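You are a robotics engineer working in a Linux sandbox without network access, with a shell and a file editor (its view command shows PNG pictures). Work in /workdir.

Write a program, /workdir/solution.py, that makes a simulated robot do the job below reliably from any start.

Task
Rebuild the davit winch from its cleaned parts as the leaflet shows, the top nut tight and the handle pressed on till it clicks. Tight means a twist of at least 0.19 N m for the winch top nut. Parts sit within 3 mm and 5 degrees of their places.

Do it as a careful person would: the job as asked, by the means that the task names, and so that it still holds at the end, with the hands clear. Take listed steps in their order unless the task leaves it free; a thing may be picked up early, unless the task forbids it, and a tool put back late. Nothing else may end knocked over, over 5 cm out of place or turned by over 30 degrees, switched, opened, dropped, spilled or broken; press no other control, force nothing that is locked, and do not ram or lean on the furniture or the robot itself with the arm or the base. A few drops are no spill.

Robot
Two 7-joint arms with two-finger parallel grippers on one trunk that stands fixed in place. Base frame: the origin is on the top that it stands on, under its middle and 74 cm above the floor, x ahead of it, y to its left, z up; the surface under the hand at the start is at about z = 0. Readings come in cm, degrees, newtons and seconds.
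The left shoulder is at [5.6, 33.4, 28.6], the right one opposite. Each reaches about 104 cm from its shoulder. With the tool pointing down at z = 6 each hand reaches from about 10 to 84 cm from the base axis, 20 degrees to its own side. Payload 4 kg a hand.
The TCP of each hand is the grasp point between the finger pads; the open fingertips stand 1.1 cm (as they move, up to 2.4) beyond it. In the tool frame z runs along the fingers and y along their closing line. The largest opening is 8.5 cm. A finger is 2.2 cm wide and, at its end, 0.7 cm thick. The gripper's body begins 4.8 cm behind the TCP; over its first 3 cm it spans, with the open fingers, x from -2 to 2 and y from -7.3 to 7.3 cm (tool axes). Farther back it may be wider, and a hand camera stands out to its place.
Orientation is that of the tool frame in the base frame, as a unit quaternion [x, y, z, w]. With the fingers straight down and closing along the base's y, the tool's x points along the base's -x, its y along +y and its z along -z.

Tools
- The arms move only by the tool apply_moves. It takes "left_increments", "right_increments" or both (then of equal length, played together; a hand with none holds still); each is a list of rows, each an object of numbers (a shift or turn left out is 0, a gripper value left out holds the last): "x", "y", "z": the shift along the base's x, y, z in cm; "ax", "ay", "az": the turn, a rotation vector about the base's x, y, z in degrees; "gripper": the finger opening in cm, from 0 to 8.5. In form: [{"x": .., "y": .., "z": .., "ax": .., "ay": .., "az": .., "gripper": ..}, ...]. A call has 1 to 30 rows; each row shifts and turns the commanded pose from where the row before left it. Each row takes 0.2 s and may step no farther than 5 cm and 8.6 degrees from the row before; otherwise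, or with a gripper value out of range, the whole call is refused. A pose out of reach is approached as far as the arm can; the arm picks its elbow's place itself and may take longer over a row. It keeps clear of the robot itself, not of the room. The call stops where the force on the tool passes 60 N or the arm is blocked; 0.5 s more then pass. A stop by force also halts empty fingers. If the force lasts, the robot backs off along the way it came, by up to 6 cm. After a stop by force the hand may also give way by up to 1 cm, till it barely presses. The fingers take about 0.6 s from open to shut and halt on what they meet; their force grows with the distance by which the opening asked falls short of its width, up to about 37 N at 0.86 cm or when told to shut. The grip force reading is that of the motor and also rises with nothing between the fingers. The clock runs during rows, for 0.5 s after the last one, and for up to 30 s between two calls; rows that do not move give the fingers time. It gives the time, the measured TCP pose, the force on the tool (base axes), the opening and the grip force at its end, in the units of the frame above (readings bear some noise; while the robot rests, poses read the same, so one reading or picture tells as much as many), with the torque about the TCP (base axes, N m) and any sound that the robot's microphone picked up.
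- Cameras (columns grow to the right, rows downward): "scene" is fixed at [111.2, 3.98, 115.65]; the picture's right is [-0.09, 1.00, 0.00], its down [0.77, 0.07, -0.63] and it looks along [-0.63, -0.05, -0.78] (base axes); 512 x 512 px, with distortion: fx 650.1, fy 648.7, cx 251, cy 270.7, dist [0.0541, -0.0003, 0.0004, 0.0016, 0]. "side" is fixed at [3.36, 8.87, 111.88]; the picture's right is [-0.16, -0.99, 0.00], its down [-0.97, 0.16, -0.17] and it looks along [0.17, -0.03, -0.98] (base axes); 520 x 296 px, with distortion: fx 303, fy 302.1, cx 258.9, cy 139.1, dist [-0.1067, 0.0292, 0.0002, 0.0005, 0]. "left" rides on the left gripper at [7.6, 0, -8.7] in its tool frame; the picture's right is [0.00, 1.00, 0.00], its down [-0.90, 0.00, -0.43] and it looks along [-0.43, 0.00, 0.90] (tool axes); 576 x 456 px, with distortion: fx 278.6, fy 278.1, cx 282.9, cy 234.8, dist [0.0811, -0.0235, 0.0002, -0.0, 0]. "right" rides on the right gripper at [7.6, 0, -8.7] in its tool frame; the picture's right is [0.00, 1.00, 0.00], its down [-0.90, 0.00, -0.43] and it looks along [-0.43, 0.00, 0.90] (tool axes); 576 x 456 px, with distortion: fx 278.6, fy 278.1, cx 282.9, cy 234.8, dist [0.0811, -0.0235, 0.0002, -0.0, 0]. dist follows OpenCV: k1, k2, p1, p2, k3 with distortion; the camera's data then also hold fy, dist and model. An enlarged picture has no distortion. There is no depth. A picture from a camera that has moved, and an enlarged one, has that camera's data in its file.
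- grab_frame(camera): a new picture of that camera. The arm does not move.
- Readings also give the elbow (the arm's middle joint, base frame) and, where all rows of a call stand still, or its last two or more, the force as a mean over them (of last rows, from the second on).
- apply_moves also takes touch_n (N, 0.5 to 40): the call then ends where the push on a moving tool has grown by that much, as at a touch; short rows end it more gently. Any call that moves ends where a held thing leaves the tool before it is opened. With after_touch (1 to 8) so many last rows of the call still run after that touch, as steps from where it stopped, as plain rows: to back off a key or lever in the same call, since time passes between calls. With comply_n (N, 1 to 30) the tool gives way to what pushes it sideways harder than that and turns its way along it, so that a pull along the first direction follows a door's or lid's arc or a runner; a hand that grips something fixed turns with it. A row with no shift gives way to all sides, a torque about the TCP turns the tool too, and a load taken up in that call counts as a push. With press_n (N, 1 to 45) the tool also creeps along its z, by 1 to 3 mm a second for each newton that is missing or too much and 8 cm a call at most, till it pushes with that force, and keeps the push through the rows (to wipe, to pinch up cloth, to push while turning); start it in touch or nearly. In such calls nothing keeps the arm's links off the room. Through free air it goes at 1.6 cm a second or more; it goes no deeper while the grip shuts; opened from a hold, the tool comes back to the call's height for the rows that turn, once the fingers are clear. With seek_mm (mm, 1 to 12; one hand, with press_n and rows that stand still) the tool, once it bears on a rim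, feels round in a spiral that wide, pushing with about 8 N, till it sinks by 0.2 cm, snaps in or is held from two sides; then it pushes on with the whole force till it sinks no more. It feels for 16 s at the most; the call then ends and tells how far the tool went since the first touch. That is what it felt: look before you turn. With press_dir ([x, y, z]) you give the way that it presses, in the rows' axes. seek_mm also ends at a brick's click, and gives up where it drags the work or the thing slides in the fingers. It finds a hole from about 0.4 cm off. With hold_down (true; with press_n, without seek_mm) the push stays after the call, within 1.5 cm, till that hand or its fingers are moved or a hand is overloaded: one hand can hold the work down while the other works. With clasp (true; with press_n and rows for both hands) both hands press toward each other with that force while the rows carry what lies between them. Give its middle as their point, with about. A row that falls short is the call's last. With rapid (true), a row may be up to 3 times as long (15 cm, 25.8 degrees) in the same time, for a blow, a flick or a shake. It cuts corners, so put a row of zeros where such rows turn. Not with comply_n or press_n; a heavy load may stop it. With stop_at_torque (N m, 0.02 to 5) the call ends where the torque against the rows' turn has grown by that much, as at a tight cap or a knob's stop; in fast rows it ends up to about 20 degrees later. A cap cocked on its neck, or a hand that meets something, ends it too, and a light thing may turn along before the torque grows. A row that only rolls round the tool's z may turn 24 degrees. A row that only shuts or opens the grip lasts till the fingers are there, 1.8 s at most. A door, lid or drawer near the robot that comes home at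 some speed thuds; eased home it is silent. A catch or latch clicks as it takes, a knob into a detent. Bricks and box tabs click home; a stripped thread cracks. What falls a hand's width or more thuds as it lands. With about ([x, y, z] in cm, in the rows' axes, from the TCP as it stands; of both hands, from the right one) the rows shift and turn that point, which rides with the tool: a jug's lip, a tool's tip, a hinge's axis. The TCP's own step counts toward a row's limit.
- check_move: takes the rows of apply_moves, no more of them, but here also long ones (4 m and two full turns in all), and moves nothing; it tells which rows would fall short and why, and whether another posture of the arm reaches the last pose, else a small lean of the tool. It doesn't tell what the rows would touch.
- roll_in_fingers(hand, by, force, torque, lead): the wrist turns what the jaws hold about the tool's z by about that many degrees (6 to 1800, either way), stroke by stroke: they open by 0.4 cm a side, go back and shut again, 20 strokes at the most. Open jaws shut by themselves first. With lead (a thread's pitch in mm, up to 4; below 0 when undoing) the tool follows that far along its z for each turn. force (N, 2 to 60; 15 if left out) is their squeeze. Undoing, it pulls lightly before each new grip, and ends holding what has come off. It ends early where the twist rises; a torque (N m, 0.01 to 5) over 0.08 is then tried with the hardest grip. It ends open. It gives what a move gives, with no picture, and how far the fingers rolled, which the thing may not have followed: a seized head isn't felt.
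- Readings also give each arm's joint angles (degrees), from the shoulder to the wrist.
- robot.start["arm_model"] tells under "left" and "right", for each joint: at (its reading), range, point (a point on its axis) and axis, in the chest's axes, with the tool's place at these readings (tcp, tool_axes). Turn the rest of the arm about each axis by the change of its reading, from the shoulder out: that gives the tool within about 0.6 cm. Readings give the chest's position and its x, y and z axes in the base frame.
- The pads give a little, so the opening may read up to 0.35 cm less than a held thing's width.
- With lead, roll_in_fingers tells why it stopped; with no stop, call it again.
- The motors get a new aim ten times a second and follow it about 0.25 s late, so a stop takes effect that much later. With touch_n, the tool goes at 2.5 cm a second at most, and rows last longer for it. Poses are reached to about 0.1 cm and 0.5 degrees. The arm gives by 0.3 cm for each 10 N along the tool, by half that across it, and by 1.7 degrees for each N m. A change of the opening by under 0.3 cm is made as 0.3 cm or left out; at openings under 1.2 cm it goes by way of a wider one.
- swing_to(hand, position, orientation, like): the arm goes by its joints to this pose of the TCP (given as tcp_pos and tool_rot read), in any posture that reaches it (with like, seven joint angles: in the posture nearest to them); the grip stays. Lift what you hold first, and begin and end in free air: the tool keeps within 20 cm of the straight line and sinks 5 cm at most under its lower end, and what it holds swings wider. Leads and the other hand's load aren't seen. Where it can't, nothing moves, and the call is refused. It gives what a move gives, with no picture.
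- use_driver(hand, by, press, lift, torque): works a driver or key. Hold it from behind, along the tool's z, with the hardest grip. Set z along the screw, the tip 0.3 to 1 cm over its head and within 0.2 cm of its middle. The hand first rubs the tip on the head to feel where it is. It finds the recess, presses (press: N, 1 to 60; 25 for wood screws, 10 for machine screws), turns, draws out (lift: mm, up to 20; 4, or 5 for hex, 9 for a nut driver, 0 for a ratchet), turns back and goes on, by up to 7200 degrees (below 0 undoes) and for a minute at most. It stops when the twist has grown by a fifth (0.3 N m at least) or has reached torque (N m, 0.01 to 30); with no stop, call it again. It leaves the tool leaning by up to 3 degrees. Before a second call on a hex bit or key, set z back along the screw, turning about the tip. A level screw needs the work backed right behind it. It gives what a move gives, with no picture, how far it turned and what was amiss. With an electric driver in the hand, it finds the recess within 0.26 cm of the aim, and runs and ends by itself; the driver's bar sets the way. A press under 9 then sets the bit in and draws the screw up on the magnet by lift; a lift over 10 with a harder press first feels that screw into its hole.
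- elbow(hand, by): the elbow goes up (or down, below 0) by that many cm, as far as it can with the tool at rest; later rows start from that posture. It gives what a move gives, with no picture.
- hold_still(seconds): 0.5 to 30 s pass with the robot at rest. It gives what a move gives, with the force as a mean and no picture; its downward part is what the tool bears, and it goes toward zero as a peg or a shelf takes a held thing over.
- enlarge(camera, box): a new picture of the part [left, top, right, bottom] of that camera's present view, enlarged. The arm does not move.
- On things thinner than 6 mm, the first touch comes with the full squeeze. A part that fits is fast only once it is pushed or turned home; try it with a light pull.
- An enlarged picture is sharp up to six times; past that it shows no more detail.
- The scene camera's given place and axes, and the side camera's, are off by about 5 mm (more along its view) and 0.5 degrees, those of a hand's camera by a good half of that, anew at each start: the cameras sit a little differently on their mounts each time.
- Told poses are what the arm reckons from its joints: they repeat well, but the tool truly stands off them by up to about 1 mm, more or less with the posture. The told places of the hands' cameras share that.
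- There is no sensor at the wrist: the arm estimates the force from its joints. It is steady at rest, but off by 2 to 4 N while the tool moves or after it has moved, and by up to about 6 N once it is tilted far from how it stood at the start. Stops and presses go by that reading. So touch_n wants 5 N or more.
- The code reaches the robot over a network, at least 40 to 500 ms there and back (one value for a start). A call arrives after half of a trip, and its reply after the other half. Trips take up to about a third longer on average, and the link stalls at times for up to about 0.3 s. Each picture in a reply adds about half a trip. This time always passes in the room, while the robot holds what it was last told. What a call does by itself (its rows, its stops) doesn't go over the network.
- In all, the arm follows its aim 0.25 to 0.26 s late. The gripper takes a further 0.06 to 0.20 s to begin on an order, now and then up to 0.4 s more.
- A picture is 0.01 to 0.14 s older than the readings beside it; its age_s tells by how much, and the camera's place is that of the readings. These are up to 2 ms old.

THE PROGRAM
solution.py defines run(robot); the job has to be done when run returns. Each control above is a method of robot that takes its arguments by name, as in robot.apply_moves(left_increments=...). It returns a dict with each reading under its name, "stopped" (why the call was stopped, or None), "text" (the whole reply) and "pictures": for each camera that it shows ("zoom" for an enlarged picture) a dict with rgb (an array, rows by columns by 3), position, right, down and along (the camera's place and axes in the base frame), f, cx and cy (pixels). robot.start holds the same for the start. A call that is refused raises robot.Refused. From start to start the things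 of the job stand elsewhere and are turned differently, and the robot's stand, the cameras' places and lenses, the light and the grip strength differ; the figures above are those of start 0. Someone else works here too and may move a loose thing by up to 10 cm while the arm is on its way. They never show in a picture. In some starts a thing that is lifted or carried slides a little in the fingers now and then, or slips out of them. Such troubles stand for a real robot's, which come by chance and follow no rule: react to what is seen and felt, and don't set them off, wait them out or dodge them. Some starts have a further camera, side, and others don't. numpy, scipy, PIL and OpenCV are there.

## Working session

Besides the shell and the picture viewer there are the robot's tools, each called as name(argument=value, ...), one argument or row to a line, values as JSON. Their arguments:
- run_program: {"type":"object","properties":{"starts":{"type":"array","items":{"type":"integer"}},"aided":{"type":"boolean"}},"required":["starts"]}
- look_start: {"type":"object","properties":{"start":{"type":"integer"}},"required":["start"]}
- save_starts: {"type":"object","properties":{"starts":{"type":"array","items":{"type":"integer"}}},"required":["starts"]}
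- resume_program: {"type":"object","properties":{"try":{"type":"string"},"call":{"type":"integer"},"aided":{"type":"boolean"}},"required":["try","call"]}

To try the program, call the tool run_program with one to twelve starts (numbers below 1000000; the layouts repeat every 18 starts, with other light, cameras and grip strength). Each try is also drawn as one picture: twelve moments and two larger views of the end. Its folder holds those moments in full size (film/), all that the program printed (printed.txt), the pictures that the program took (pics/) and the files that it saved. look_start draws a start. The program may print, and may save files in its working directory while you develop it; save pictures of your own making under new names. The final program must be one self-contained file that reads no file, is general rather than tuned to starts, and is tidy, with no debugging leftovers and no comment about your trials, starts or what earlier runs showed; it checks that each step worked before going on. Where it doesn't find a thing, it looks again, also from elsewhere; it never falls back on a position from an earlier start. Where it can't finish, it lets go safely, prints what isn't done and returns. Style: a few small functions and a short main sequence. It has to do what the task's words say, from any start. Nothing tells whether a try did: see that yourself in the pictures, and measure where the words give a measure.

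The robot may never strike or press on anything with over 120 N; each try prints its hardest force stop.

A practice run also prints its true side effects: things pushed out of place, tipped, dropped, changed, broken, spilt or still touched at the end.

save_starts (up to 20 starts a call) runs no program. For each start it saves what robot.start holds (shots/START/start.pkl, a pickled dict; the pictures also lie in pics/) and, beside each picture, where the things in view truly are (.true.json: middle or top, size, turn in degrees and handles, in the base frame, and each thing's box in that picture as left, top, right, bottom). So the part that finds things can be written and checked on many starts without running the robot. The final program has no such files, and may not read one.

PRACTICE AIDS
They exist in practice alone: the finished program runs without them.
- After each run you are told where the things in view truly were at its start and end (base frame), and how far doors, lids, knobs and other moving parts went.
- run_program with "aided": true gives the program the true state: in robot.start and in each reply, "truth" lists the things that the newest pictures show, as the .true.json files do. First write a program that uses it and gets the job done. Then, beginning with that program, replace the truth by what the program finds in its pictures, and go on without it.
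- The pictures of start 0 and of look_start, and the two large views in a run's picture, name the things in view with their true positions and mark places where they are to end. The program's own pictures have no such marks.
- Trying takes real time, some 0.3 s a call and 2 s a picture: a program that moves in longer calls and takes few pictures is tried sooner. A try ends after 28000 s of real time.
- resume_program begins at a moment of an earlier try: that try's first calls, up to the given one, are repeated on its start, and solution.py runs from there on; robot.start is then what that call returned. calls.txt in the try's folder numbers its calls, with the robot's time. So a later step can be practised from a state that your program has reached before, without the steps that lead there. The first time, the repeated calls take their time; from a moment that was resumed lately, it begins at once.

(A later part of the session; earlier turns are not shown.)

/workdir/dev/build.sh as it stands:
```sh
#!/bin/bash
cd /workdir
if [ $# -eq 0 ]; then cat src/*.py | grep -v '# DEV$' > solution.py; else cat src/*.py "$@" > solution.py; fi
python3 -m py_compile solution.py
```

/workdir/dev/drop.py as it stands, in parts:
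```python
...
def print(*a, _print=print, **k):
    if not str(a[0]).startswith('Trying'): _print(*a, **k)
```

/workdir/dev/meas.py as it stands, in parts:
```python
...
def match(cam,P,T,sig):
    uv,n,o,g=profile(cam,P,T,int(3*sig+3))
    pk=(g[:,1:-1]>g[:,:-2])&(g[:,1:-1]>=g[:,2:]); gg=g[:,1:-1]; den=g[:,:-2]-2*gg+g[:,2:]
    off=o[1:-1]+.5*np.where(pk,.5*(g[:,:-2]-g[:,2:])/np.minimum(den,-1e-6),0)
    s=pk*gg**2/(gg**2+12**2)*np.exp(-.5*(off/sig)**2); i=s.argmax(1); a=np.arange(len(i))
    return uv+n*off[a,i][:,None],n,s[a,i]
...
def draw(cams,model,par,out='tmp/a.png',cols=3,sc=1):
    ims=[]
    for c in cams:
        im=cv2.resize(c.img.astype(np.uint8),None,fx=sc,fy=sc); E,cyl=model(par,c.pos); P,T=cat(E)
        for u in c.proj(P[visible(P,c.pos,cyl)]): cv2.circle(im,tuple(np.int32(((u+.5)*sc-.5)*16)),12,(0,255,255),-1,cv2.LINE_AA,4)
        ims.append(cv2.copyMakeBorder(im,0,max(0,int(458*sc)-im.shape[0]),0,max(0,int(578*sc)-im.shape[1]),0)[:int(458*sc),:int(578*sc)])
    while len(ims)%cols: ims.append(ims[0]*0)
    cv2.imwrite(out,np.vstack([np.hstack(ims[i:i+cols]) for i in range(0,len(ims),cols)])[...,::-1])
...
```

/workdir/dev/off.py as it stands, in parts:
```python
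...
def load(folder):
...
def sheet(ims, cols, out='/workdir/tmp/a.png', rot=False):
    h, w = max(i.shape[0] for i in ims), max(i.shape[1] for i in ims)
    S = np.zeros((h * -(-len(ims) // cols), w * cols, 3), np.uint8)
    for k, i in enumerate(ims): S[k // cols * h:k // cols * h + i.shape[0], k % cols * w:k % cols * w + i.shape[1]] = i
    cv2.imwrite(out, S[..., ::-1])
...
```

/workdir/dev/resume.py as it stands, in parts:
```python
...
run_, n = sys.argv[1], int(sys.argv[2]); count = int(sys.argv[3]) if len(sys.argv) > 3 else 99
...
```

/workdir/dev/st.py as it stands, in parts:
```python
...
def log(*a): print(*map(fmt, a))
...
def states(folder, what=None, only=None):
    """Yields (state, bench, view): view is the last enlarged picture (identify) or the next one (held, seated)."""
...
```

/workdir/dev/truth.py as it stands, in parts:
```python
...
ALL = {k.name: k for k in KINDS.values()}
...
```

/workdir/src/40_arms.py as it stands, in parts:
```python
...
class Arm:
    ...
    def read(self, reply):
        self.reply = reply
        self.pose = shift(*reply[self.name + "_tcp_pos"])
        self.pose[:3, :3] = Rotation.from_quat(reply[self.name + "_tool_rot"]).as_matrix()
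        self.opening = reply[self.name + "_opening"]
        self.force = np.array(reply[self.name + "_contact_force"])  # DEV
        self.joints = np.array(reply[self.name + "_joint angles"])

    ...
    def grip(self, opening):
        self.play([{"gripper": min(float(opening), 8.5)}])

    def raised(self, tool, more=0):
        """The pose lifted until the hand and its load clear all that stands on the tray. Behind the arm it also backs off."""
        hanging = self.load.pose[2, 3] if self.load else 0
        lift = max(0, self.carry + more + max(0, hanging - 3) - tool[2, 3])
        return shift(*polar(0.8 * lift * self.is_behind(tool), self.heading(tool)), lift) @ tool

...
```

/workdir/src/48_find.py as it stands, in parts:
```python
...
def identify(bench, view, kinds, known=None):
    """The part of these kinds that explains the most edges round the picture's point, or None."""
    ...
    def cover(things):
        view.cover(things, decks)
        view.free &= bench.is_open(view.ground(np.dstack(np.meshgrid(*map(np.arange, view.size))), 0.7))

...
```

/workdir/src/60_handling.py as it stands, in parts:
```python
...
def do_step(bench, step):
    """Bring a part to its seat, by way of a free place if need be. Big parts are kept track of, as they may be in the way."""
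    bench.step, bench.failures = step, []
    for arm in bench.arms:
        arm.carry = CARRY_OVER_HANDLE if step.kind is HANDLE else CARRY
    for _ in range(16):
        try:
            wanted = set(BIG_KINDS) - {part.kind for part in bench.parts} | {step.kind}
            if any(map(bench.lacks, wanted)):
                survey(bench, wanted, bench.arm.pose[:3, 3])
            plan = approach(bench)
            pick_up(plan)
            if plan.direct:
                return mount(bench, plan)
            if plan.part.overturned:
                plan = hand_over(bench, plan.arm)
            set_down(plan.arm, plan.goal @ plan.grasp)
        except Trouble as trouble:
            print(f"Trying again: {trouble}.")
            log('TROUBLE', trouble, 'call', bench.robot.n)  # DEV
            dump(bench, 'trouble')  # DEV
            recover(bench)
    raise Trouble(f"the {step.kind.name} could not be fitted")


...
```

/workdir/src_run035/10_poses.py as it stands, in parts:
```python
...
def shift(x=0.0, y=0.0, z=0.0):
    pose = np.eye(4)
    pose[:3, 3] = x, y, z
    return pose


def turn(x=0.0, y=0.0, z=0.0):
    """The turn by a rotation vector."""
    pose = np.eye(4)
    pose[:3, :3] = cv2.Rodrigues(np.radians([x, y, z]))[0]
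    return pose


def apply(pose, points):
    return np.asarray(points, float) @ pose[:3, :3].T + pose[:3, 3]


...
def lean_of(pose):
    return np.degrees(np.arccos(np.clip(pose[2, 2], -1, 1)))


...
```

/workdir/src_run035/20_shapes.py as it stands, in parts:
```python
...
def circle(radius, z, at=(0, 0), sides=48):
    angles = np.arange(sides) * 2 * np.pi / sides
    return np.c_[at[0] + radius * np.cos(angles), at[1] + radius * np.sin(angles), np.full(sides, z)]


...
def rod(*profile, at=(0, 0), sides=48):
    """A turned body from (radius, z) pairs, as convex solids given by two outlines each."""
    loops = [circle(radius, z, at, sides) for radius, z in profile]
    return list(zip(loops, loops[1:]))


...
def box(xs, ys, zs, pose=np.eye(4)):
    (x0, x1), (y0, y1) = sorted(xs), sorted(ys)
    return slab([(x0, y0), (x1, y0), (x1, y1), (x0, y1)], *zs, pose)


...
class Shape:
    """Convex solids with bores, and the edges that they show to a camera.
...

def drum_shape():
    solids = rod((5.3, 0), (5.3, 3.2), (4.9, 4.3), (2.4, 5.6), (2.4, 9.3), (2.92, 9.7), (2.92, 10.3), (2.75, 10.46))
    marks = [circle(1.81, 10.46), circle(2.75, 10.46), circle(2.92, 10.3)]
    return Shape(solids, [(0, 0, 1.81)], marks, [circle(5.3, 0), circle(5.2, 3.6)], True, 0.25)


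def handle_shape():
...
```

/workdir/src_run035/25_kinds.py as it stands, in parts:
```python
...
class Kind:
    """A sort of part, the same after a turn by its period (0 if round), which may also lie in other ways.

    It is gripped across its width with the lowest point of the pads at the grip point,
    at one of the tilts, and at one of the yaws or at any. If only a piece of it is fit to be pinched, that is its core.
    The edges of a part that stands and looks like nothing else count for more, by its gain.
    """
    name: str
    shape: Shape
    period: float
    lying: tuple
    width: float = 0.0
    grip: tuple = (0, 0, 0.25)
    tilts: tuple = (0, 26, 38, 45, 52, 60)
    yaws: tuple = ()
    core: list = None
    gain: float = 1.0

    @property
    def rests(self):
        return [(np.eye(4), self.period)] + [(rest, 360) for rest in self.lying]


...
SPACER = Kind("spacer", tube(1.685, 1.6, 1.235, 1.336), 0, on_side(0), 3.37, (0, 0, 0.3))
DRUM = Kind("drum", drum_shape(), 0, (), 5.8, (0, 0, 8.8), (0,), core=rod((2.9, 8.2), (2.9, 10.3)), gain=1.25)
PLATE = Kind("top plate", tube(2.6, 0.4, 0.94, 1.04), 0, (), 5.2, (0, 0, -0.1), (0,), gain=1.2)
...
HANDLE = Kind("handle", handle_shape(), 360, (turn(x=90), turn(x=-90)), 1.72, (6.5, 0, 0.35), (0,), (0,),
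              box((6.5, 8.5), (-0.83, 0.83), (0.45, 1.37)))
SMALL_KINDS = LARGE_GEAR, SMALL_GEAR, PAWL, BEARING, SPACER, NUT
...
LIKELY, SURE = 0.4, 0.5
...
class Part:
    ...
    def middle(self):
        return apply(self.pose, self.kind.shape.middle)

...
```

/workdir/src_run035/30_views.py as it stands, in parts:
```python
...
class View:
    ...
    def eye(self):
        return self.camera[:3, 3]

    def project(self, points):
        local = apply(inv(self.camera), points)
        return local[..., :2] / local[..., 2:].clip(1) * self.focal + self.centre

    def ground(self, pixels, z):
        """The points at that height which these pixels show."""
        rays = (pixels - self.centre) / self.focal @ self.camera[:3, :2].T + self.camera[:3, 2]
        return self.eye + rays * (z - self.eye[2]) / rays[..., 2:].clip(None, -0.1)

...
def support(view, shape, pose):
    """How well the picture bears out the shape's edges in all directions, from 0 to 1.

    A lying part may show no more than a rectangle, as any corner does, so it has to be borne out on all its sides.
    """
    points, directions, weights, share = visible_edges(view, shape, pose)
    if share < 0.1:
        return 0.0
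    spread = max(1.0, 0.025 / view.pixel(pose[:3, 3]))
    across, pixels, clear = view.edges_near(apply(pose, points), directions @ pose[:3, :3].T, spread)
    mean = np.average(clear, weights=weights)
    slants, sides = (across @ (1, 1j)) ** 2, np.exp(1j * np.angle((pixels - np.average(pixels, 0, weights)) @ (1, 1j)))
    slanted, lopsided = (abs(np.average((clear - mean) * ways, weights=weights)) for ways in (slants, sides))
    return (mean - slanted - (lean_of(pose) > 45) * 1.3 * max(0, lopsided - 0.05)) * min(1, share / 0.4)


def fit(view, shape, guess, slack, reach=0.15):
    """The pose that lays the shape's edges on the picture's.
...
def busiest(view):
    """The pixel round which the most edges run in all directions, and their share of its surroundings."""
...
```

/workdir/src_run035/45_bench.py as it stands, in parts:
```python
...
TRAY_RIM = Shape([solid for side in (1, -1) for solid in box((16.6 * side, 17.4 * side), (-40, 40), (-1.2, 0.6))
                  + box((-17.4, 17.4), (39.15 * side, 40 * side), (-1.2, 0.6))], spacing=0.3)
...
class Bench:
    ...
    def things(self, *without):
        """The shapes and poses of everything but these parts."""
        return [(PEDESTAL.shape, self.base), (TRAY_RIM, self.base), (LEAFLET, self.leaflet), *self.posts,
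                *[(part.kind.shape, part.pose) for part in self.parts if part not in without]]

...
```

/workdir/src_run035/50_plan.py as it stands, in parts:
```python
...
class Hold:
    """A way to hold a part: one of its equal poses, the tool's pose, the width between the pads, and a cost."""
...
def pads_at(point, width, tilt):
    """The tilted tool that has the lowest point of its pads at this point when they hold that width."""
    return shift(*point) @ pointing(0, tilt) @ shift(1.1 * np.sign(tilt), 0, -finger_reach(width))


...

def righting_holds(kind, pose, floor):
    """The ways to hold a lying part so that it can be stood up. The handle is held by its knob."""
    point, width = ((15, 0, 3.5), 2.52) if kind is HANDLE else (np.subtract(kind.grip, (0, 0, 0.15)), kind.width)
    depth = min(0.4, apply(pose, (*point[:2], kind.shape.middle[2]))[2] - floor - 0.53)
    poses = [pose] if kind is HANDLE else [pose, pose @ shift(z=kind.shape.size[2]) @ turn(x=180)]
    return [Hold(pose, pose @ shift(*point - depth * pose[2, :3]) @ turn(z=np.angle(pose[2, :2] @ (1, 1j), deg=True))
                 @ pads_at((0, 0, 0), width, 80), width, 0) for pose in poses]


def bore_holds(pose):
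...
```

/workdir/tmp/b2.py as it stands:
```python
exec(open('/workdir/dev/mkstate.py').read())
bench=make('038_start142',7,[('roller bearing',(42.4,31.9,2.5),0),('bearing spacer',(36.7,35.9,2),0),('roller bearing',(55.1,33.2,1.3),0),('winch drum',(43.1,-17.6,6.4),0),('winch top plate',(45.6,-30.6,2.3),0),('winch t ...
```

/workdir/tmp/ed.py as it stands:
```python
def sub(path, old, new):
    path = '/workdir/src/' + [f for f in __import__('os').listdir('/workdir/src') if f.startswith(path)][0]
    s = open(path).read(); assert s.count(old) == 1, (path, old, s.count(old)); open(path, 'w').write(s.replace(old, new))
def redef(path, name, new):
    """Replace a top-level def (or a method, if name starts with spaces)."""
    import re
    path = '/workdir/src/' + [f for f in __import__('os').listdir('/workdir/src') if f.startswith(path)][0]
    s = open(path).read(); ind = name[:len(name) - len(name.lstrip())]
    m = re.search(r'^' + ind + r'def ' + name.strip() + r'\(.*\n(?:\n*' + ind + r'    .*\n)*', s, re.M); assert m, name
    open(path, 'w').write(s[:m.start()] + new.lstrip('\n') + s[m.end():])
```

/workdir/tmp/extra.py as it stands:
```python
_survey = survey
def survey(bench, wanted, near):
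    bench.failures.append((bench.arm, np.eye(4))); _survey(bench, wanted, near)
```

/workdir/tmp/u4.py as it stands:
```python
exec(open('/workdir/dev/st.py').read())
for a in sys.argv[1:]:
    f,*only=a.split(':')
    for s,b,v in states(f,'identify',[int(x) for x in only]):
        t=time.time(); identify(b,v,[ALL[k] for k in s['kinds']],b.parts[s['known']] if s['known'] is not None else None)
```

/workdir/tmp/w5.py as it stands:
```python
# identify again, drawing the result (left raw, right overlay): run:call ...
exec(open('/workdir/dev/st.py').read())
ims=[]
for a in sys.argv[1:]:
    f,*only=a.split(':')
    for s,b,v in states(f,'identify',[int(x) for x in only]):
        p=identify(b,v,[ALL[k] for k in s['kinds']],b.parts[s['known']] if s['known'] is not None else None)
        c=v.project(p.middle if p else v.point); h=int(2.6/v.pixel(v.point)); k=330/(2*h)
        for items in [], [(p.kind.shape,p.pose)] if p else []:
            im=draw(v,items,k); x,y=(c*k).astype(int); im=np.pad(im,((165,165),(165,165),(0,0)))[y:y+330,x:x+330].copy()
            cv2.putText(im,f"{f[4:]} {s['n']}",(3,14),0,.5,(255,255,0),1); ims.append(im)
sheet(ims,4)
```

```bash
cd /workdir; grep -v "^    play" runs/041_start142/log.txt | grep -E "true pawl|found|PLAN|TROUBLE" | grep -vE "reject.*off \[ *-?[0-9][0-9]\.|reject.*off \[[^]]* -?[0-9][0-9]\." | head -30 | cut -c1-220
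```

```text
TROUBLE no pawl is within reach call 47
  found 86 pawl 0.42 [ 0.43 -5.81  0.48] lean 90 yaw -59 true handle off [-25.17  15.29  -4.42] tilt 0 yaw -90.0 | pawlL:0.42 pawl:0.32 pawl:0.19 ev 1.13
TROUBLE no pawl is within reach call 125
  found 135 pawl 0.63 [ 0.39 14.09  0.48] lean 90 yaw -42 true pawl off [-31.91  12.59  -5.32] tilt 0 yaw -91.0 | pawlL:0.63 pawl:0.27 pawl:0.23 ev 2.19
PLAN aside pawl left 24.11 [ 0.39 14.09  0.48] tilt 52 w 2.44 yaw 139 -101 [27.17 15.44  3.73] call 135 t 974.30
  found 141 pawl 0.65 [-1.94 11.87  0.77] lean 105 yaw 17 true pawl off [-34.24  10.37  -5.03] tilt 0 yaw -91.0 | pawlL:0.64 pawl:0.00 pawl:0.00 ev 0.92
PLAN aside pawl left 19.92 [-1.94 11.87  0.77] tilt 52 w 1.66 yaw 147 57 [27.66 17.45  3.98] call 141 t 1004.60
  found 146 pawl 0.46 [-1.08 14.06  0.74] lean 5 yaw 153 true pawl off [-33.38  12.56  -5.06] tilt 0 yaw -91.0 | pawl:0.39 pawlL:0.12 pawl:0.30 ev 0.66
TROUBLE no pawl is within reach call 146
TROUBLE no pawl is within reach call 192
TROUBLE no pawl is within reach call 269
  found 279 pawl 0.63 [ 0.11 15.22  0.76] lean 95 yaw -53 true pawl off [-32.19  13.72  -5.04] tilt 0 yaw -91.0 | pawlL:0.55 pawl:0.25 pawlL:0.37 ev 2.15
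PLAN aside pawl right 13.21 [ 0.11 15.22  0.76] tilt 15 w 2.45 yaw 139 -159 [31.77 16.64  3.51] call 279 t 1206.20
TROUBLE the pawl is not where it should be call 287
TROUBLE no pawl is within reach call 329
TROUBLE no pawl is within reach call 408
  found 418 pawl 0.47 [ 0.07 15.3   0.67] lean 85 yaw -101 true pawl off [-32.23  13.8   -5.13] tilt 0 yaw -91.0 | pawl:0.25 pawlL:0.02 pawlL:0.37 ev 0.46
  found 422 pawl 0.60 [-2.66 12.11  0.65] lean 95 yaw -146 true pawl off [-34.96  10.61  -5.15] tilt 0 yaw -91.0 | pawlL:0.55 pawl:0.18 pawlL:0.50 ev 1.97
PLAN aside pawl left 21.54 [-2.66 12.11  0.65] tilt 42 w 2.43 yaw -41 169 [29.   17.04  4.24] call 422 t 1477.30
TROUBLE the pawl is not where it should be call 428
TROUBLE no pawl is within reach call 472
TROUBLE no pawl is within reach call 549
  found 559 pawl 0.70 [-1.89 15.64  0.79] lean 97 yaw -58 true pawl off [-34.19  14.14  -5.01] tilt 0 yaw -91.0 | pawlL:0.62 pawlL:0.61 pawl:0.11 ev 1.33
PLAN aside pawl right 25.72 [-1.89 15.64  0.79] tilt 26 w 2.79 yaw -9 -9 [27.75 17.32  4.18] call 559 t 1665.00
TROUBLE the pawl is not where it should be call 567
TROUBLE no pawl is within reach call 609
TROUBLE no pawl is within reach call 687
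  found 697 pawl 0.63 [-1.76 15.64  0.78] lean 97 yaw -58 true pawl off [-34.06  14.14  -5.02] tilt 0 yaw -91.0 | pawlL:0.40 pawlL:0.00 pawl:0.09 ev 2.18
  found 700 pawl 0.73 [9.16 5.8  0.78] lean 100 yaw 116 true pawl off [-23.14   4.3   -5.02] tilt 0 yaw -91.0 | pawlL:0.46 pawl:0.24 pawlL:0.01 ev 0.85
PLAN aside pawl right 18.13 [9.16 5.8  0.78] tilt 0 w 1.58 yaw -126 174 [28.86 17.2   3.99] call 700 t 1893.30
```

```bash
cd /workdir && cat > tmp/b3.py <<'EOF'
exec(open('/workdir/dev/st.py').read())
ims=[]
for s,b,v in states(sys.argv[1],'scan'):
    if norm(s['point'][:2]-b.base[:2,3])>1: continue
    v.cover([t for t in b.things() if t[0] is not TRAY_RIM], s['decks'])
    px,share=busiest(v); print(s['n'],s['effort'],px,share,v.ground(px,3.9))
    im=v.rgb.copy(); im[v.free==0]//=2; cv2.circle(im,tuple(map(int,px)),8,(255,0,0)); ims.append(im)
    if len(ims)==2: break
sheet(ims,2)
EOF
OMP_NUM_THREADS=1 python3 tmp/b3.py 041_start142
```

```text
10 0 [162 256] 0.027075299993157387 [34.59  6.31  3.9 ]
77 1 [147 263] 0.023098088800907135 [30.47  3.75  3.9 ]
```

View /workdir/tmp/a.png

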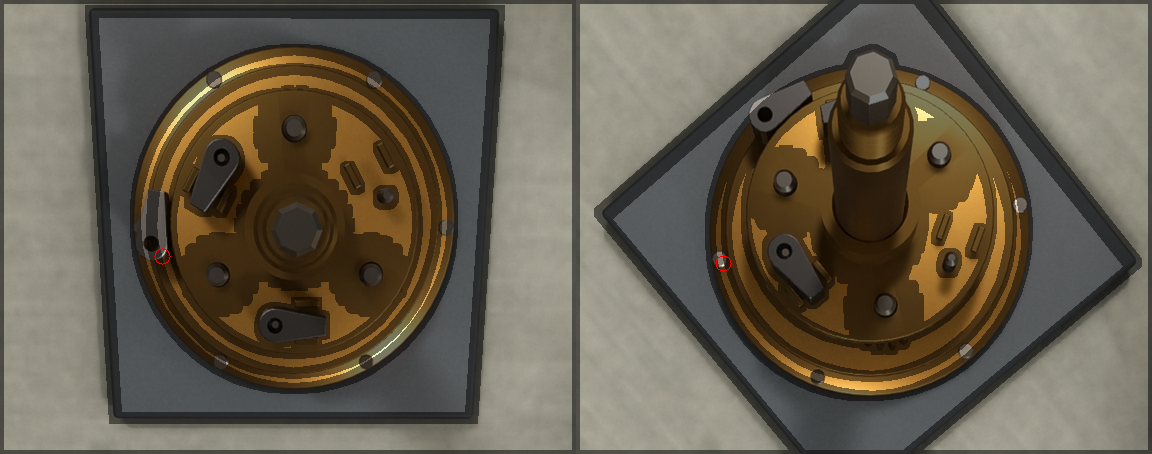

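```bash
cd /workdir && python3 - <<'EOF'
exec(open('tmp/ed.py').read())
redef('30','    cover','''
    def cover(self, things, decks=True):
        """Leave these placed shapes out of all searching, but perhaps not their decks, which may bear a part."""
        free = np.ones(self.size[::-1], np.uint8)
        solids = [(apply(pose, np.vstack(solid)), np.ptp(np.vstack(solid), axis=0)) for shape, pose in things for solid in shape.solids]
        for corners, size in sorted(solids, key=lambda solid: solid[0][:, 2].max()):
            cv2.fillConvexPoly(free, cv2.convexHull(self.project(corners).astype(np.int32)), int(not decks and size[1] > 8 and size[2] < 1))
        self.free, self.maps = cv2.erode(free, np.ones((9, 9)), borderValue=0), {}
''')
EOF
export OMP_NUM_THREADS=1; python3 tmp/b3.py 041_start142; cp tmp/a.png tmp/b.png; python3 tmp/w5.py 041_start142:135:141:559:700 | cut -c1-100
```

```text
10 0 [155 252] 0.11667566746473312 [34.73  6.57  3.9 ]
77 1 [184 124] 0.15756851434707642 [34.78  6.68  3.9 ]
  found 135 pawl 0.63 [ 0.39 14.09  0.48] lean 90 yaw -42 true pawl off [-31.91  12.59  -5.32] tilt 
  found 141 pawl 0.65 [-1.94 11.87  0.77] lean 105 yaw 17 true pawl off [-34.24  10.37  -5.03] tilt 
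  found 559 pawl 0.70 [-1.89 15.64  0.79] lean 97 yaw -58 true pawl off [-34.19  14.14  -5.01] tilt 
  found 700 pawl 0.73 [9.16 5.8  0.78] lean 100 yaw 116 true pawl off [-23.14   4.3   -5.02] tilt 0 
```

View /workdir/tmp/a.png

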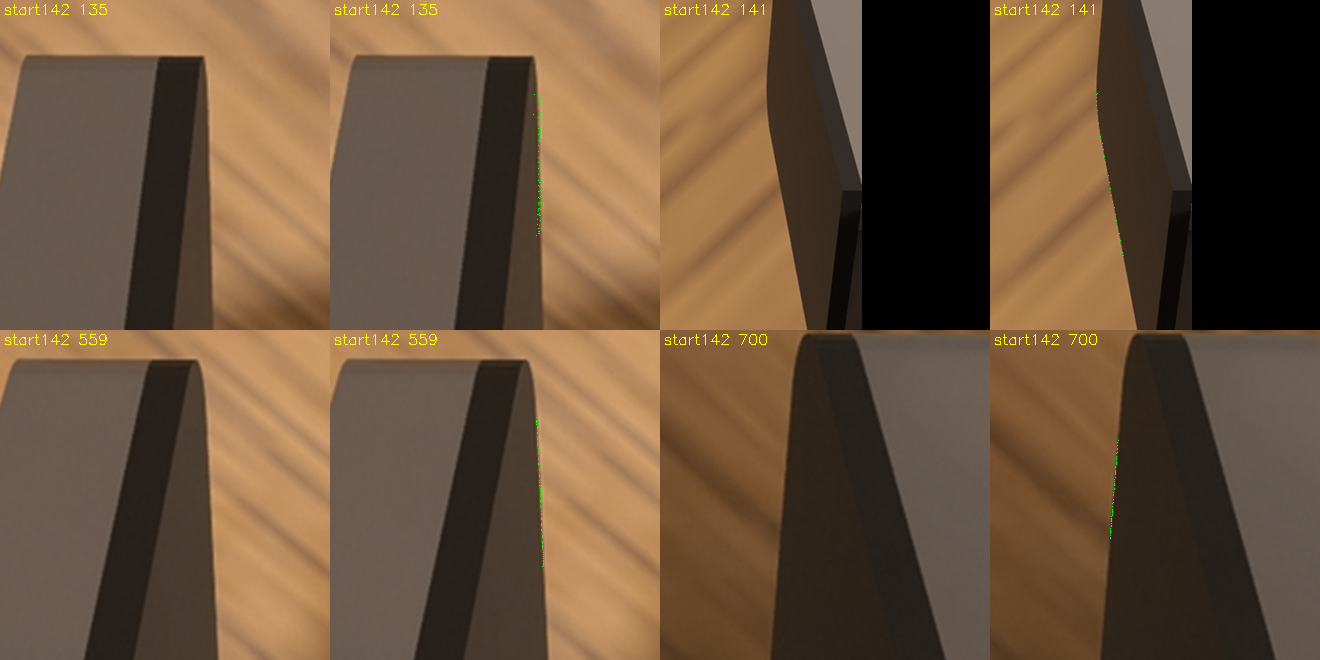

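```bash
cd /workdir && nproc && python3 - <<'EOF'
exec(open('tmp/ed.py').read())
sub('30','''        """Leave these placed shapes out of all searching, but perhaps not their decks, which may bear a part."""
        free = np.ones(self.size[::-1], np.uint8)
''','''        """Leave the fingers and these placed shapes out of all searching, but perhaps not their decks, which may bear a part."""
        free, things = np.ones(self.size[::-1], np.uint8), things + self.screens[:1]
''')
sub('30','''    return (mean - slanted - (lean_of(pose) > 45) * 1.3 * max(0, lopsided - 0.05)) * min(1, share / 0.4)''','''    variety = 1 - abs(np.average(slants, weights=weights))
    return (mean - slanted - (lean_of(pose) > 45) * 1.3 * max(0, lopsided - 0.05)) * min(1, share / 0.4, variety / 0.2)''')
EOF
cat > dev/reg.py <<'EOF'
# regression of identify on recorded dumps: python3 dev/reg.py RUNFOLDER ; prints only what changed against the log
exec(open('/workdir/dev/st.py').read())
import re
f=sys.argv[1]; old={}
for l in open(f'/workdir/runs/{f}/log.txt'):
    m=re.match(r'  (found|reject) (\d+) (.*?) (-?\d\.\d\d) \[(.*?)\] lean (\d+)',l)
    if m: old[int(m[2])]=(m[1],m[3],float(m[4]),np.array(m[5].split(),float),int(m[6]))
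def log_found(bench, view, point, resting, found, part):
    global last; last=part
k=0
for s,b,v in states(f,'identify'):
    identify(b,v,[ALL[k] for k in s['kinds']],b.parts[s['known']] if s['known'] is not None else None); p=last; o=old.get(b.robot.n); k+=1
    ok=bool(p and p.support>LIKELY); was=bool(o and o[0]=='found')
    if ok!=was or ok and (p.kind.name!=o[1] or norm(p.middle-o[3])>.15 or abs(p.support-o[2])>.1 and p.kind.gain==1):
        print(f,s['n'],'known' if s['known'] is not None else '',o and (o[1],o[2],o[3].tolist(),o[4]),'->',p and (p.kind.name,round(p.support,2).item(),p.middle.round(2).tolist(),round(lean_of(p.pose))))
print(f,k,'done')
EOF
export OMP_NUM_THREADS=1; time (ls -d runs/033_* runs/032_* | xargs -n1 basename | timeout 560 xargs -P $(nproc) -n1 python3 dev/reg.py > tmp/reg.txt 2>&1); grep -c done tmp/reg.txt; grep -v done tmp/reg.txt | cut -c1-200 | head -40
```

```text
2
5
032_start76 69  ('handle', 0.37, [45.43, 2.07, 2.8], 92) -> ('handle', 0.41, [40.65, 2.64, 2.96], 88)
real	9m20.009s
user	8m15.834s
sys	0m1.444s
```

```bash
cd /workdir && export OMP_NUM_THREADS=1; python3 tmp/u4.py 041_start142:86:135:141:559:700 | cut -c1-100; sed -i 's/    for _ in range(16):/    for _ in range(TRIES):/' /dev/null; cat >> tmp/extra.py <<'EOF'
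_recover = recover
def recover(bench, n=[0]):
    _recover(bench); n[0] += 1
    if n[0] > 3: raise SystemExit
EOF
python3 dev/resume.py 038_start142 334 1 tmp/extra.py; (ls -d runs/033_* | xargs -n1 basename | nohup xargs -P 1 -n1 python3 dev/reg.py > tmp/reg.txt 2>&1 &)
```

```text
  found 86 pawl 0.42 [ 0.43 -5.81  0.48] lean 90 yaw -59 true handle off [-25.17  15.29  -4.42] tilt
  found 135 pawl 0.55 [ 0.34 14.04  0.48] lean 90 yaw 139 true pawl off [-31.96  12.54  -5.32] tilt 
  reject 141 pawl 0.11 [-0.85 13.07  0.48] lean 90 yaw -179 true pawl off [-33.15  11.57  -5.32] til
  reject 559 pawl 0.09 [-0.43 15.89  0.48] lean 90 yaw -179 true pawl off [-32.73  14.39  -5.32] til
  reject 700 pawl 0.15 [11.73  9.87  1.06] lean 21 yaw 88 true pawl off [-20.57   8.37  -4.74] tilt 
call 334sed: couldn't edit /dev/null: not a regular file
```

resume_program(
  try="038_start142",
  call=334,
  aided=true,
)

```text
start 142: the program ran to its end; ended at 869 s after 54 calls; force stops 0; side effects: none; picture: runs/042_start142/film.png
truly, at the start (base frame, cm): large winch gear middle [25.6, 15.4, 1.9], turned -90.0 degrees; small winch gear middle [26.9, 34.8, 1.9], turned 86.0 degrees; small winch gear middle [23.4, 33.4, 1.9], turned -130.0 degrees; gear carrier middle [44.1, 17.9, 2.2], turned -78.0 degrees; winch pawl middle [43.6, -6.3, 1.9], turned 96.0 degrees; winch pawl middle [16.8, 27.9, 0.7], turned 93.0 degrees; winch pawl middle [28.8, 29.6, 1.9], turned 84.0 degrees; roller bearing middle [42.4, 31.9, 2.5], turned 17.0 degrees; bearing spacer middle [36.7, 35.9, 2.0], turned -164.0 degrees; roller bearing middle [55.1, 33.2, 1.3], turned 46.0 degrees; winch drum middle [43.1, -17.6, 6.4], turned -90.0 degrees; winch top plate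 middle [45.6, -30.6, 2.3], turned -90.0 degrees; winch top nut middle [37.1, -30.6, 1.8], turned -90.0 degrees; winch handle middle [25.6, -21.1, 4.9], turned -90.0 degrees; winch pedestal middle [35.6, 1.4, 9.1], turned -90.0 degrees; winch work board middle [35.6, 1.4, 1.4], turned -90.0 degrees
truly, at the end (base frame, cm): large winch gear middle [35.6, 1.4, 3.9], turned 38.0 degrees; small winch gear middle [38.9, 1.4, 3.9], turned 94.0 degrees; gear carrier middle [35.6, 1.4, 5.6], turned -90.0 degrees; winch pawl middle [32.3, 1.5, 5.8], turned -92.0 degrees; winch pawl middle [37.2, -1.5, 5.8], turned 31.0 degrees; winch pawl middle [37.3, 4.2, 5.8], turned 151.0 degrees; roller bearing middle [42.4, 31.9, 2.5], turned 17.0 degrees; bearing spacer middle [36.7, 35.9, 2.0], turned -164.0 degrees; roller bearing middle [55.1, 33.2, 1.3], turned 46.0 degrees; winch drum middle [43.1, -17.6, 6.4], turned -90.0 degrees; winch top plate middle [45.6, -30.6, 2.3], turned -90.0 degrees; winch top nut middle [37.1, -30.6, 1.8], turned -90.0 degrees; winch handle middle [25.6, -21.1, 4.9], turned -90.0 degrees; winch pedestal middle [35.6, 1.4, 9.1], turned -90.0 degrees; winch work board middle [35.6, 1.4, 1.4], turned -90.0 degrees; winch leaflet middle [64.2, -0.2, 13.3], turned -88.0 degrees
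done
```

```bash
cd /workdir && export OMP_NUM_THREADS=1; cat > tmp/b4.py <<'EOF'
exec(open('/workdir/dev/st.py').read())
ims=[]
for s,b,v in states('037_start104','identify'):
    best=None
    for yaw in (66,156,-24,-114):
        pose=shift(35.9,-26.6,5.6)@turn(z=yaw)@turn(x=108)@shift(z=-5.23)
        if yaw==-24: best=pose
    print(s['n'],v.eye.round(),support(v,DRUM.shape,best))
    ims.append(draw(v,[(DRUM.shape,best)],0.7))
sheet(ims[:8],4)
EOF
python3 tmp/b4.py
```

```text
6 [ 36. -41.  37.] 0.04279922143543825
11 [ 36. -53.  28.] 0.06030934933781918
15 [ 30. -26.  39.] 0.05382890573639264
19 [ 53. -26.  35.] 0.04646780712297163
23 [ 36. -15.  38.] 0.062068846030614355
27 [ 39. -26.  40.] 0.04223260186938762
31 [ 36. -26.  40.] 0.05859961326811332
35 [ 42. -33.  39.] 0.05769445888452971
```

View /workdir/tmp/a.png

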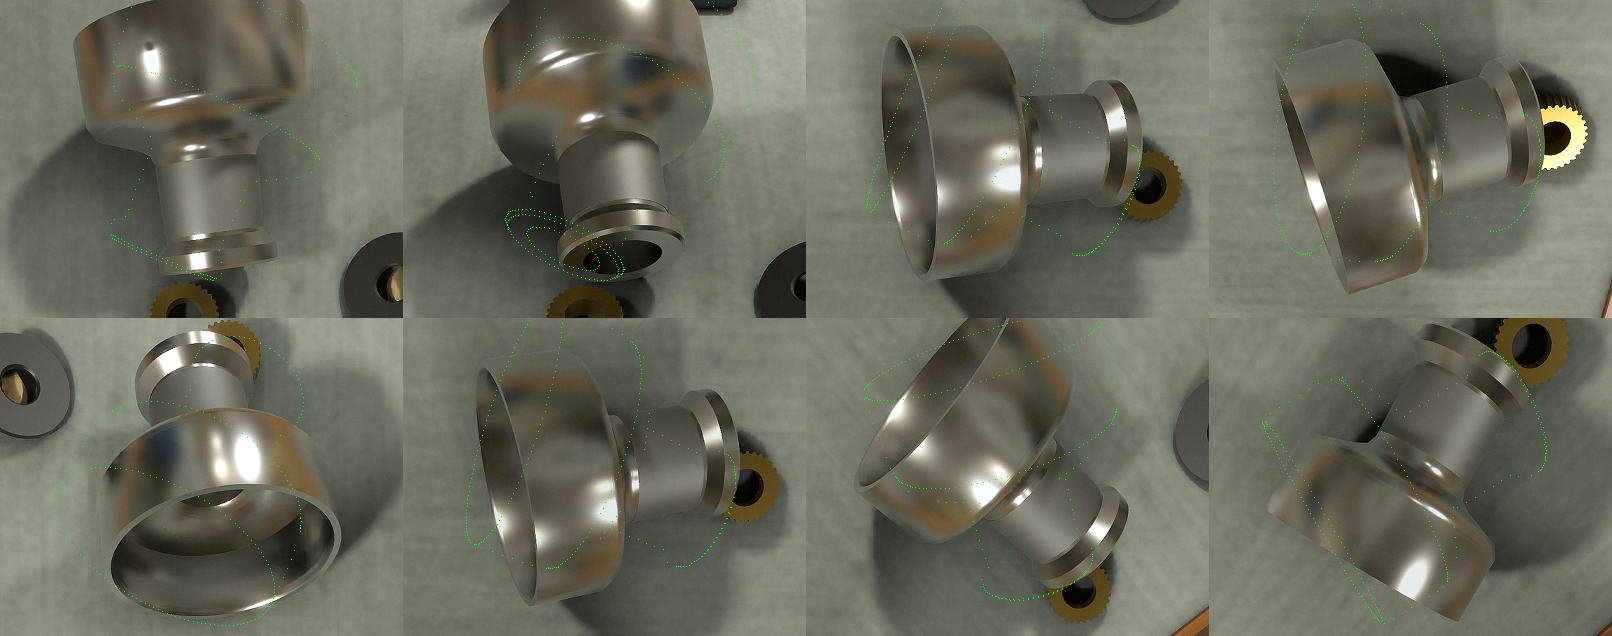

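```bash
cd /workdir && export OMP_NUM_THREADS=1; cat > tmp/b5.py <<'EOF'
exec(open('/workdir/dev/st.py').read())
from scipy.optimize import minimize
V=[v for s,b,v in states('037_start104','identify')]
names='rs z1 r2 z2 rw z3 z4 rt z5 z6 ri'.split()
def shp(p):
    rs,z1,r2,z2,rw,z3,z4,rt,z5,z6,ri=p
    solids=rod((rs,0),(rs,z1),(r2,z2),(rw,z3),(rw,z4),(rt,z5),(rt,z6),(2.75,10.46))
    return Shape(solids,[(0,0,1.81)],[circle(1.81,10.46),circle(2.75,10.46),circle(rt,z6),circle(rt,z5),circle(rs,0),circle(ri,0),circle(rw,z3)],[],True,.25)
p=np.array([5.3,3.6,2.8,5.1,2.45,5.6,9.0,2.92,9.7,10.3,5.05])
P=lambda a: shift(35.9,-26.6,5.6)@turn(z=a)@turn(x=108)@shift(z=-5.23)
S=shp(p); a=max(np.arange(-10,25,1.),key=lambda a:sum(support(v,S,P(a)) for v in V)); print('az',a)
poses=[P(a)]*len(V)
for it,st in enumerate((.1,.06,.04,.02)):
    S=shp(p); poses=[fit(v,S,q,(.3,.05,2,2),.3 if not it else .15) for v,q in zip(V,poses)]
    for i in range(len(p)):
        c=[p+np.eye(len(p))[i]*d*st for d in range(-3,4)]
        sc=[]
        for x in c:
            S=shp(x); sc.append(sum(support(v,S,q) for v,q in zip(V,poses)))
        p=c[int(np.argmax(sc))]
    S=shp(p); print(dict(zip(names,p.round(2).tolist())),np.array([support(v,S,q) for v,q in zip(V,poses)]))
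print([round(lean_of(q),1) for q in poses],[apply(q,S.corners)[:,2].min().round(2) for q in poses])
sheet([draw(v,[(S,q)],1) for v,q in list(zip(V,poses))[::5]],2)
EOF
python3 tmp/b5.py
```

```text
az 7.0
{'rs': 5.3, 'z1': 3.7, 'r2': 2.5, 'z2': 5.0, 'rw': 2.45, 'z3': 5.6, 'z4': 9.0, 'rt': 2.92, 'z5': 9.6, 'z6': 10.3, 'ri': 5.05} [0.47 0.71 0.61 0.63 0.57 0.52 0.57 0.54]
{'rs': 5.3, 'z1': 3.52, 'r2': 2.5, 'z2': 5.0, 'rw': 2.39, 'z3': 5.6, 'z4': 8.88, 'rt': 2.92, 'z5': 9.6, 'z6': 10.3, 'ri': 5.05} [0.53 0.74 0.66 0.66 0.57 0.57 0.61 0.52]
{'rs': 5.3, 'z1': 3.52, 'r2': 2.54, 'z2': 4.92, 'rw': 2.39, 'z3': 5.6, 'z4': 8.96, 'rt': 2.92, 'z5': 9.6, 'z6': 10.3, 'ri': 5.05} [0.55 0.74 0.67 0.69 0.57 0.56 0.61 0.55]
{'rs': 5.3, 'z1': 3.56, 'r2': 2.54, 'z2': 4.92, 'rw': 2.41, 'z3': 5.6, 'z4': 8.96, 'rt': 2.9, 'z5': 9.6, 'z6': 10.3, 'ri': 5.03} [0.55 0.79 0.67 0.69 0.6  0.55 0.61 0.56]
[np.float64(108.6), np.float64(108.6), np.float64(108.2), np.float64(108.4), np.float64(108.3), np.float64(108.2), np.float64(108.2), np.float64(108.4)] [np.float64(1.07), np.float64(1.06), np.float64(0.99), np.float64(1.07), np.float64(0.97), np.float64(1.02), np.float64(0.99), np.float64(1.03)]
```

View /workdir/tmp/a.png

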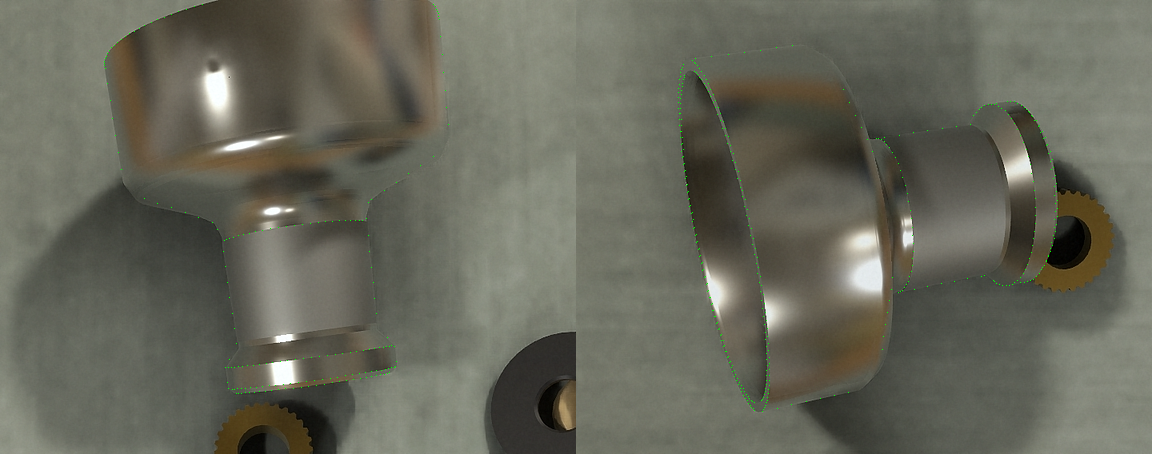

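```bash
cd /workdir && export OMP_NUM_THREADS=1; pkill xargs; pkill -f dev/reg.py; grep -c done tmp/reg.txt; grep -v done tmp/reg.txt | cut -c1-200 | head; python3 - <<'EOF'
exec(open('tmp/ed.py').read())
redef('20','drum_shape','''
def drum_shape():
    solids = rod((5.3, 0), (5.3, 3.05), (5.1, 3.65), (2.55, 4.92), (2.41, 5.6), (2.41, 8.96), (2.91, 9.6), (2.91, 10.3), (2.75, 10.46))
    marks = [circle(1.81, 10.46), circle(2.75, 10.46), circle(2.91, 10.3), circle(5.03, 0)]
    return Shape(solids, [(0, 0, 1.81)], marks, [circle(5.3, 0), circle(2.41, 5.6), circle(2.91, 9.6)], True, 0.25)
''')
sub('25','''    The edges of a part that stands''','''    One that differs upside down is stood up by its neck, which is given as x, z and width.
    The edges of a part that stands''')
sub('25','''    core: list = None
''','''    core: list = None
    neck: tuple = ()
''')
sub('25','''DRUM = Kind("drum", drum_shape(), 0, (), 5.8, (0, 0, 8.8), (0,), core=rod((2.9, 8.2), (2.9, 10.3)), gain=1.25)''','''DRUM = Kind("drum", drum_shape(), 0, (turn(x=108.3),), 5.8, (0, 0, 8.8), (0,),
            core=rod((2.9, 8.2), (2.9, 10.3)), neck=(0, 5.7, 4.82), gain=1.25)''')
sub('25','''              box((6.5, 8.5), (-0.83, 0.83), (0.45, 1.37)))''','''              core=box((6.5, 8.5), (-0.83, 0.83), (0.45, 1.37)), neck=(15, 3.5, 2.52))''')
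redef('50','righting_holds','''
def righting_holds(kind, pose, floor):
    """The ways to hold a lying part so that it can be stood up."""
    x, z, width = kind.neck or (kind.grip[0], kind.grip[2] - 0.15, kind.width)
    depth = min(0.4, apply(pose, (x, 0, kind.shape.middle[2]))[2] - floor - 0.53)
    poses = [pose] if kind.neck else [pose, pose @ shift(z=kind.shape.size[2]) @ turn(x=180)]
    return [Hold(pose, pose @ shift(*(x, 0, z) - depth * pose[2, :3]) @ turn(z=np.angle(pose[2, :2] @ (1, 1j), deg=True))
                 @ pads_at((0, 0, 0), width, tilt), width, tilt / 8 - 10) for pose in poses for tilt in ((72, 80) if kind is DRUM else (80,))]
''')
sub('40','hanging = self.load.pose[2, 3] if self.load else 0','hanging = apply(self.load.pose, self.load.part.kind.shape.corners)[:, 2].max() if self.load else 0')
EOF
cat > tmp/b6.py <<'EOF'
exec(open('/workdir/dev/st.py').read())
import re
def log_found(bench, view, point, resting, found, part):
    global last; last=part
for f in sys.argv[1:]:
    old={}
    for l in open(f'/workdir/runs/{f}/log.txt'):
        m=re.match(r'  (found|reject) (\d+) (.*?) (-?\d\.\d\d) \[(.*?)\] lean (\d+)',l)
        if m: old[int(m[2])]=(float(m[4]),np.array(m[5].split(),float))
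    out=[]
    for s,b,v in states(f):
        if s['what']=='identify' and s['kinds']==['drum']:
            t=time.time(); identify(b,v,[DRUM],b.parts[s['known']] if s['known'] is not None else None); p=last; o=old.get(b.robot.n,(0,(35.9,-26.6,5.6)))
            out.append(f'{o[0]:.2f}>{p.support:.2f}/{norm(p.middle-o[1]):.2f}/{lean_of(p.pose):.0f}' if p else 'none')
    print(f,*out,f'{time.time()-t:.1f}s')
EOF
python3 tmp/b6.py 037_start104 $(ls runs | grep -E "^03[23]_" | head -12) & python3 tmp/b6.py $(ls runs | grep -E "^03[23]_" | tail -12); wait
```

```text
2
033_start100 86  ('handle', 0.2, [37.81, -40.82, 4.78], 7) -> ('handle', 0.42, [43.63, -36.02, 1.89], 106)
033_start104 66  ('handle', 0.43, [38.31, -5.27, 3.1], 101) -> ('handle', 0.4, [38.34, -4.96, 2.9], 100)
033_start104 552 known ('handle', 0.6, [35.58, 23.13, 4.56], 0) -> ('handle', 0.55, [35.61, 23.06, 4.89], 0)
033_start100 0.17>0.15/3.01/108 0.70>0.81/0.01/0 0.70>0.79/0.01/0 0.71>0.85/0.02/0 1.7s
033_start104 0.14>0.16/1.14/0 0.08>0.10/0.27/8 0.71>0.82/0.01/0 0.72>0.82/0.02/0 0.76>0.88/0.03/0 1.8s
033_start105 0.16>0.17/1.12/0 0.69>0.81/0.00/0 3.1s
033_start106 0.15>0.14/3.61/108 0.79>0.88/0.02/0 0.79>0.91/0.01/0 0.80>0.94/0.04/0 1.6s
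033_start107 0.15>0.17/1.19/0 0.75>0.85/0.01/0 0.79>0.88/0.02/0 0.77>0.93/0.02/0 1.6s
033_start108 0.15>0.17/1.33/8 0.68>0.85/0.04/0 0.80>0.88/0.02/0 0.81>0.94/0.00/0 2.1s
033_start109 0.14>0.19/1.50/0 0.68>0.80/0.00/0 0.80>0.90/0.02/0 0.76>0.88/0.01/0 0.77>0.95/0.01/0 1.6s
033_start110 0.15>0.15/0.83/0 0.76>0.87/0.02/0 0.81>0.91/0.01/0 0.81>0.89/0.03/0 1.9s
033_start111 0.15>0.17/1.19/0 0.71>0.83/0.05/0 0.73>0.85/0.01/0 0.68>0.78/0.05/0 1.8s
033_start116 0.16>0.18/0.02/0 0.71>0.81/0.01/0 0.69>0.77/0.01/0 0.67>0.77/0.01/0 1.9s
033_start117 0.16>0.18/0.01/0 0.75>0.88/0.01/0 0.79>0.91/0.02/0 0.74>0.87/0.02/0 1.7s
033_start134 0.17>0.18/0.13/0 0.79>0.92/0.03/0 2.5s
037_start104 0.00>0.51/0.09/108 0.00>0.75/0.10/109 0.00>0.68/0.08/108 0.00>0.66/0.06/108 0.00>0.67/0.15/108 0.00>0.53/0.08/108 0.00>0.60/0.09/108 0.00>0.53/0.12/108 1.8s
032_start73 0.11>0.20/0.12/0 0.52>0.77/0.00/0 0.60>0.82/0.02/0 0.59>0.85/0.02/0 0.62>0.89/0.04/0 1.7s
032_start74 0.12>0.11/2.89/107 0.61>0.90/0.01/0 0.60>0.86/0.01/0 0.59>0.85/0.02/0 1.8s
032_start75 0.12>0.12/3.04/108 0.63>0.94/0.01/0 0.70>0.96/0.01/0 0.62>0.88/0.01/0 1.8s
032_start76 0.13>0.19/1.16/0 0.50>0.72/0.02/0 0.07>0.10/3.33/108 0.60>0.85/0.03/0 0.52>0.76/0.02/0 0.54>0.83/0.03/0 1.8s
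032_start77 0.12>0.18/0.22/0 0.56>0.80/0.01/0 0.56>0.83/0.02/0 0.61>0.88/0.03/0 1.7s
032_start78 0.12>0.20/1.14/0 0.59>0.86/0.02/0 0.64>0.91/0.01/0 0.62>0.92/0.02/0 1.5s
032_start79 0.12>0.12/2.88/108 0.63>0.91/0.01/0 0.62>0.90/0.03/0 0.62>0.89/0.03/0 0.62>0.88/0.01/0 0.07>0.31/6.84/0 0.31>0.69/0.51/7 0.29>0.65/0.57/7 0.07>0.10/0.04/0 0.36>0.77/0.59/7 0.09>0.12/0.70/6 0.08>0.14/4.31/108 0.08>0.10/3.15/108 0.14>0.23/0.26/3 0.10>0.11/2.00/108 0.07>0.13/3.01/108 0.14>0.23/0.30/3 0.00>0.10/17.09/117 0.37>0.71/0.48/7 0.07>0.08/0.29/0 0.00>0.16/72.07/108 0.00>0.16/72.27/107 0.07>0.10/1.54/0 0.07>0.11/0.94/0 0.32>0.76/0.58/7 0.11>0.11/6.70/114 0.11>0.14/3.11/108 0.06>0.04/7.34/105 0.06>0.10/3.87/107 0.09>0.17/4.35/108 0.14>0.23/0.51/7 0.00>0.09/17.09/117 0.06>0.10/1.40/107 0.07>0.13/1.98/108 0.05>0.12/3.07/108 0.06>0.11/4.82/108 0.06>0.07/6.19/108 0.08>0.12/2.39/0 0.07>0.12/3.15/108 0.07>0.10/1.39/108 0.14>0.13/1.10/0 0.07>0.15/0.87/108 0.30>0.65/0.46/7 0.00>0.11/48.41/112 0.08>0.07/7.74/101 0.07>0.10/1.51/0 0.07>0.11/2.80/0 0.00>0.10/70.52/112 0.07>0.11/1.62/0 0.08>0.06/1.39/108 0.06>0.09/5.24/113 0.09>0.10/5.20/109 0.43>0.77/0.46/7 0.09>0.18/4.30/9 0.07>0.13/2.99/108 0.06>0.12/1.15/108 0.14>0.13/2.00/12 0.07>0.14/0.88/108 0.06>0.11/1.84/107 0.06>0.08/4.06/108 0.06>0.10/1.71/108 0.09>0.08/4.93/108 0.07>0.13/3.42/109 0.08>0.15/3.78/108 0.08>0.08/4.09/113 0.09>0.09/6.62/103 0.14>0.14/1.11/0 0.08>0.12/4.77/0 0.30>0.69/0.54/7 0.00>0.11/72.50/113 0.00>0.09/72.18/107 0.06>0.10/0.15/0 0.07>0.10/2.86/108 0.04>0.04/5.32/114 0.07>0.09/2.11/108 0.07>0.12/2.55/0 0.00>0.07/46.13/108 0.06>0.07/7.54/106 0.34>0.77/0.60/7 0.09>0.10/6.29/108 0.11>0.11/4.89/112 0.08>0.12/1.68/108 0.07>0.12/2.74/108 0.06>0.10/2.15/0 0.14>0.23/0.41/5 0.08>0.14/4.36/108 0.06>0.12/1.41/107 0.06>0.12/1.86/108 0.06>0.12/3.45/108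 0.06>0.15/5.16/108 0.09>0.12/2.54/108 0.07>0.10/2.68/112 0.08>0.17/4.03/0 0.14>0.23/0.55/6 0.00>0.11/17.93/116 0.39>0.72/0.46/7 0.06>0.09/2.62/109 0.09>0.12/5.16/109 0.00>0.01/70.32/112 0.07>0.09/0.25/0 0.08>0.06/5.92/108 0.00>0.12/72.43/111 0.00>0.06/70.97/117 0.07>0.10/0.27/0 0.08>0.07/1.42/108 0.42>0.78/0.44/7 0.12>0.12/7.26/108 0.07>0.08/6.73/108 0.07>0.15/4.08/108 0.04>0.07/6.09/108 0.14>0.13/1.07/0 0.00>0.10/16.68/117 0.05>0.13/3.48/108 0.07>0.11/4.86/108 0.46>0.73/0.20/7 0.54>0.79/0.05/0 1.8s
032_start82 0.12>0.18/1.10/0 0.63>0.90/0.02/0 0.62>0.89/0.00/0 0.58>0.86/0.02/0 1.9s
032_start83 0.14>0.18/0.91/0 0.61>0.91/0.01/0 0.62>0.90/0.01/0 0.60>0.86/0.02/0 1.9s
032_start84 0.11>0.16/0.02/0 0.61>0.90/0.03/0 0.65>0.91/0.01/0 0.64>0.90/0.03/0 2.2s
032_start85 0.13>0.21/1.05/0 0.60>0.86/0.06/0 0.61>0.90/0.00/0 0.63>0.92/0.02/0 1.8s
032_start98 0.16>0.20/0.22/0 0.64>0.91/0.01/0 0.64>0.91/0.02/0 0.61>0.91/0.02/0 1.7s
```

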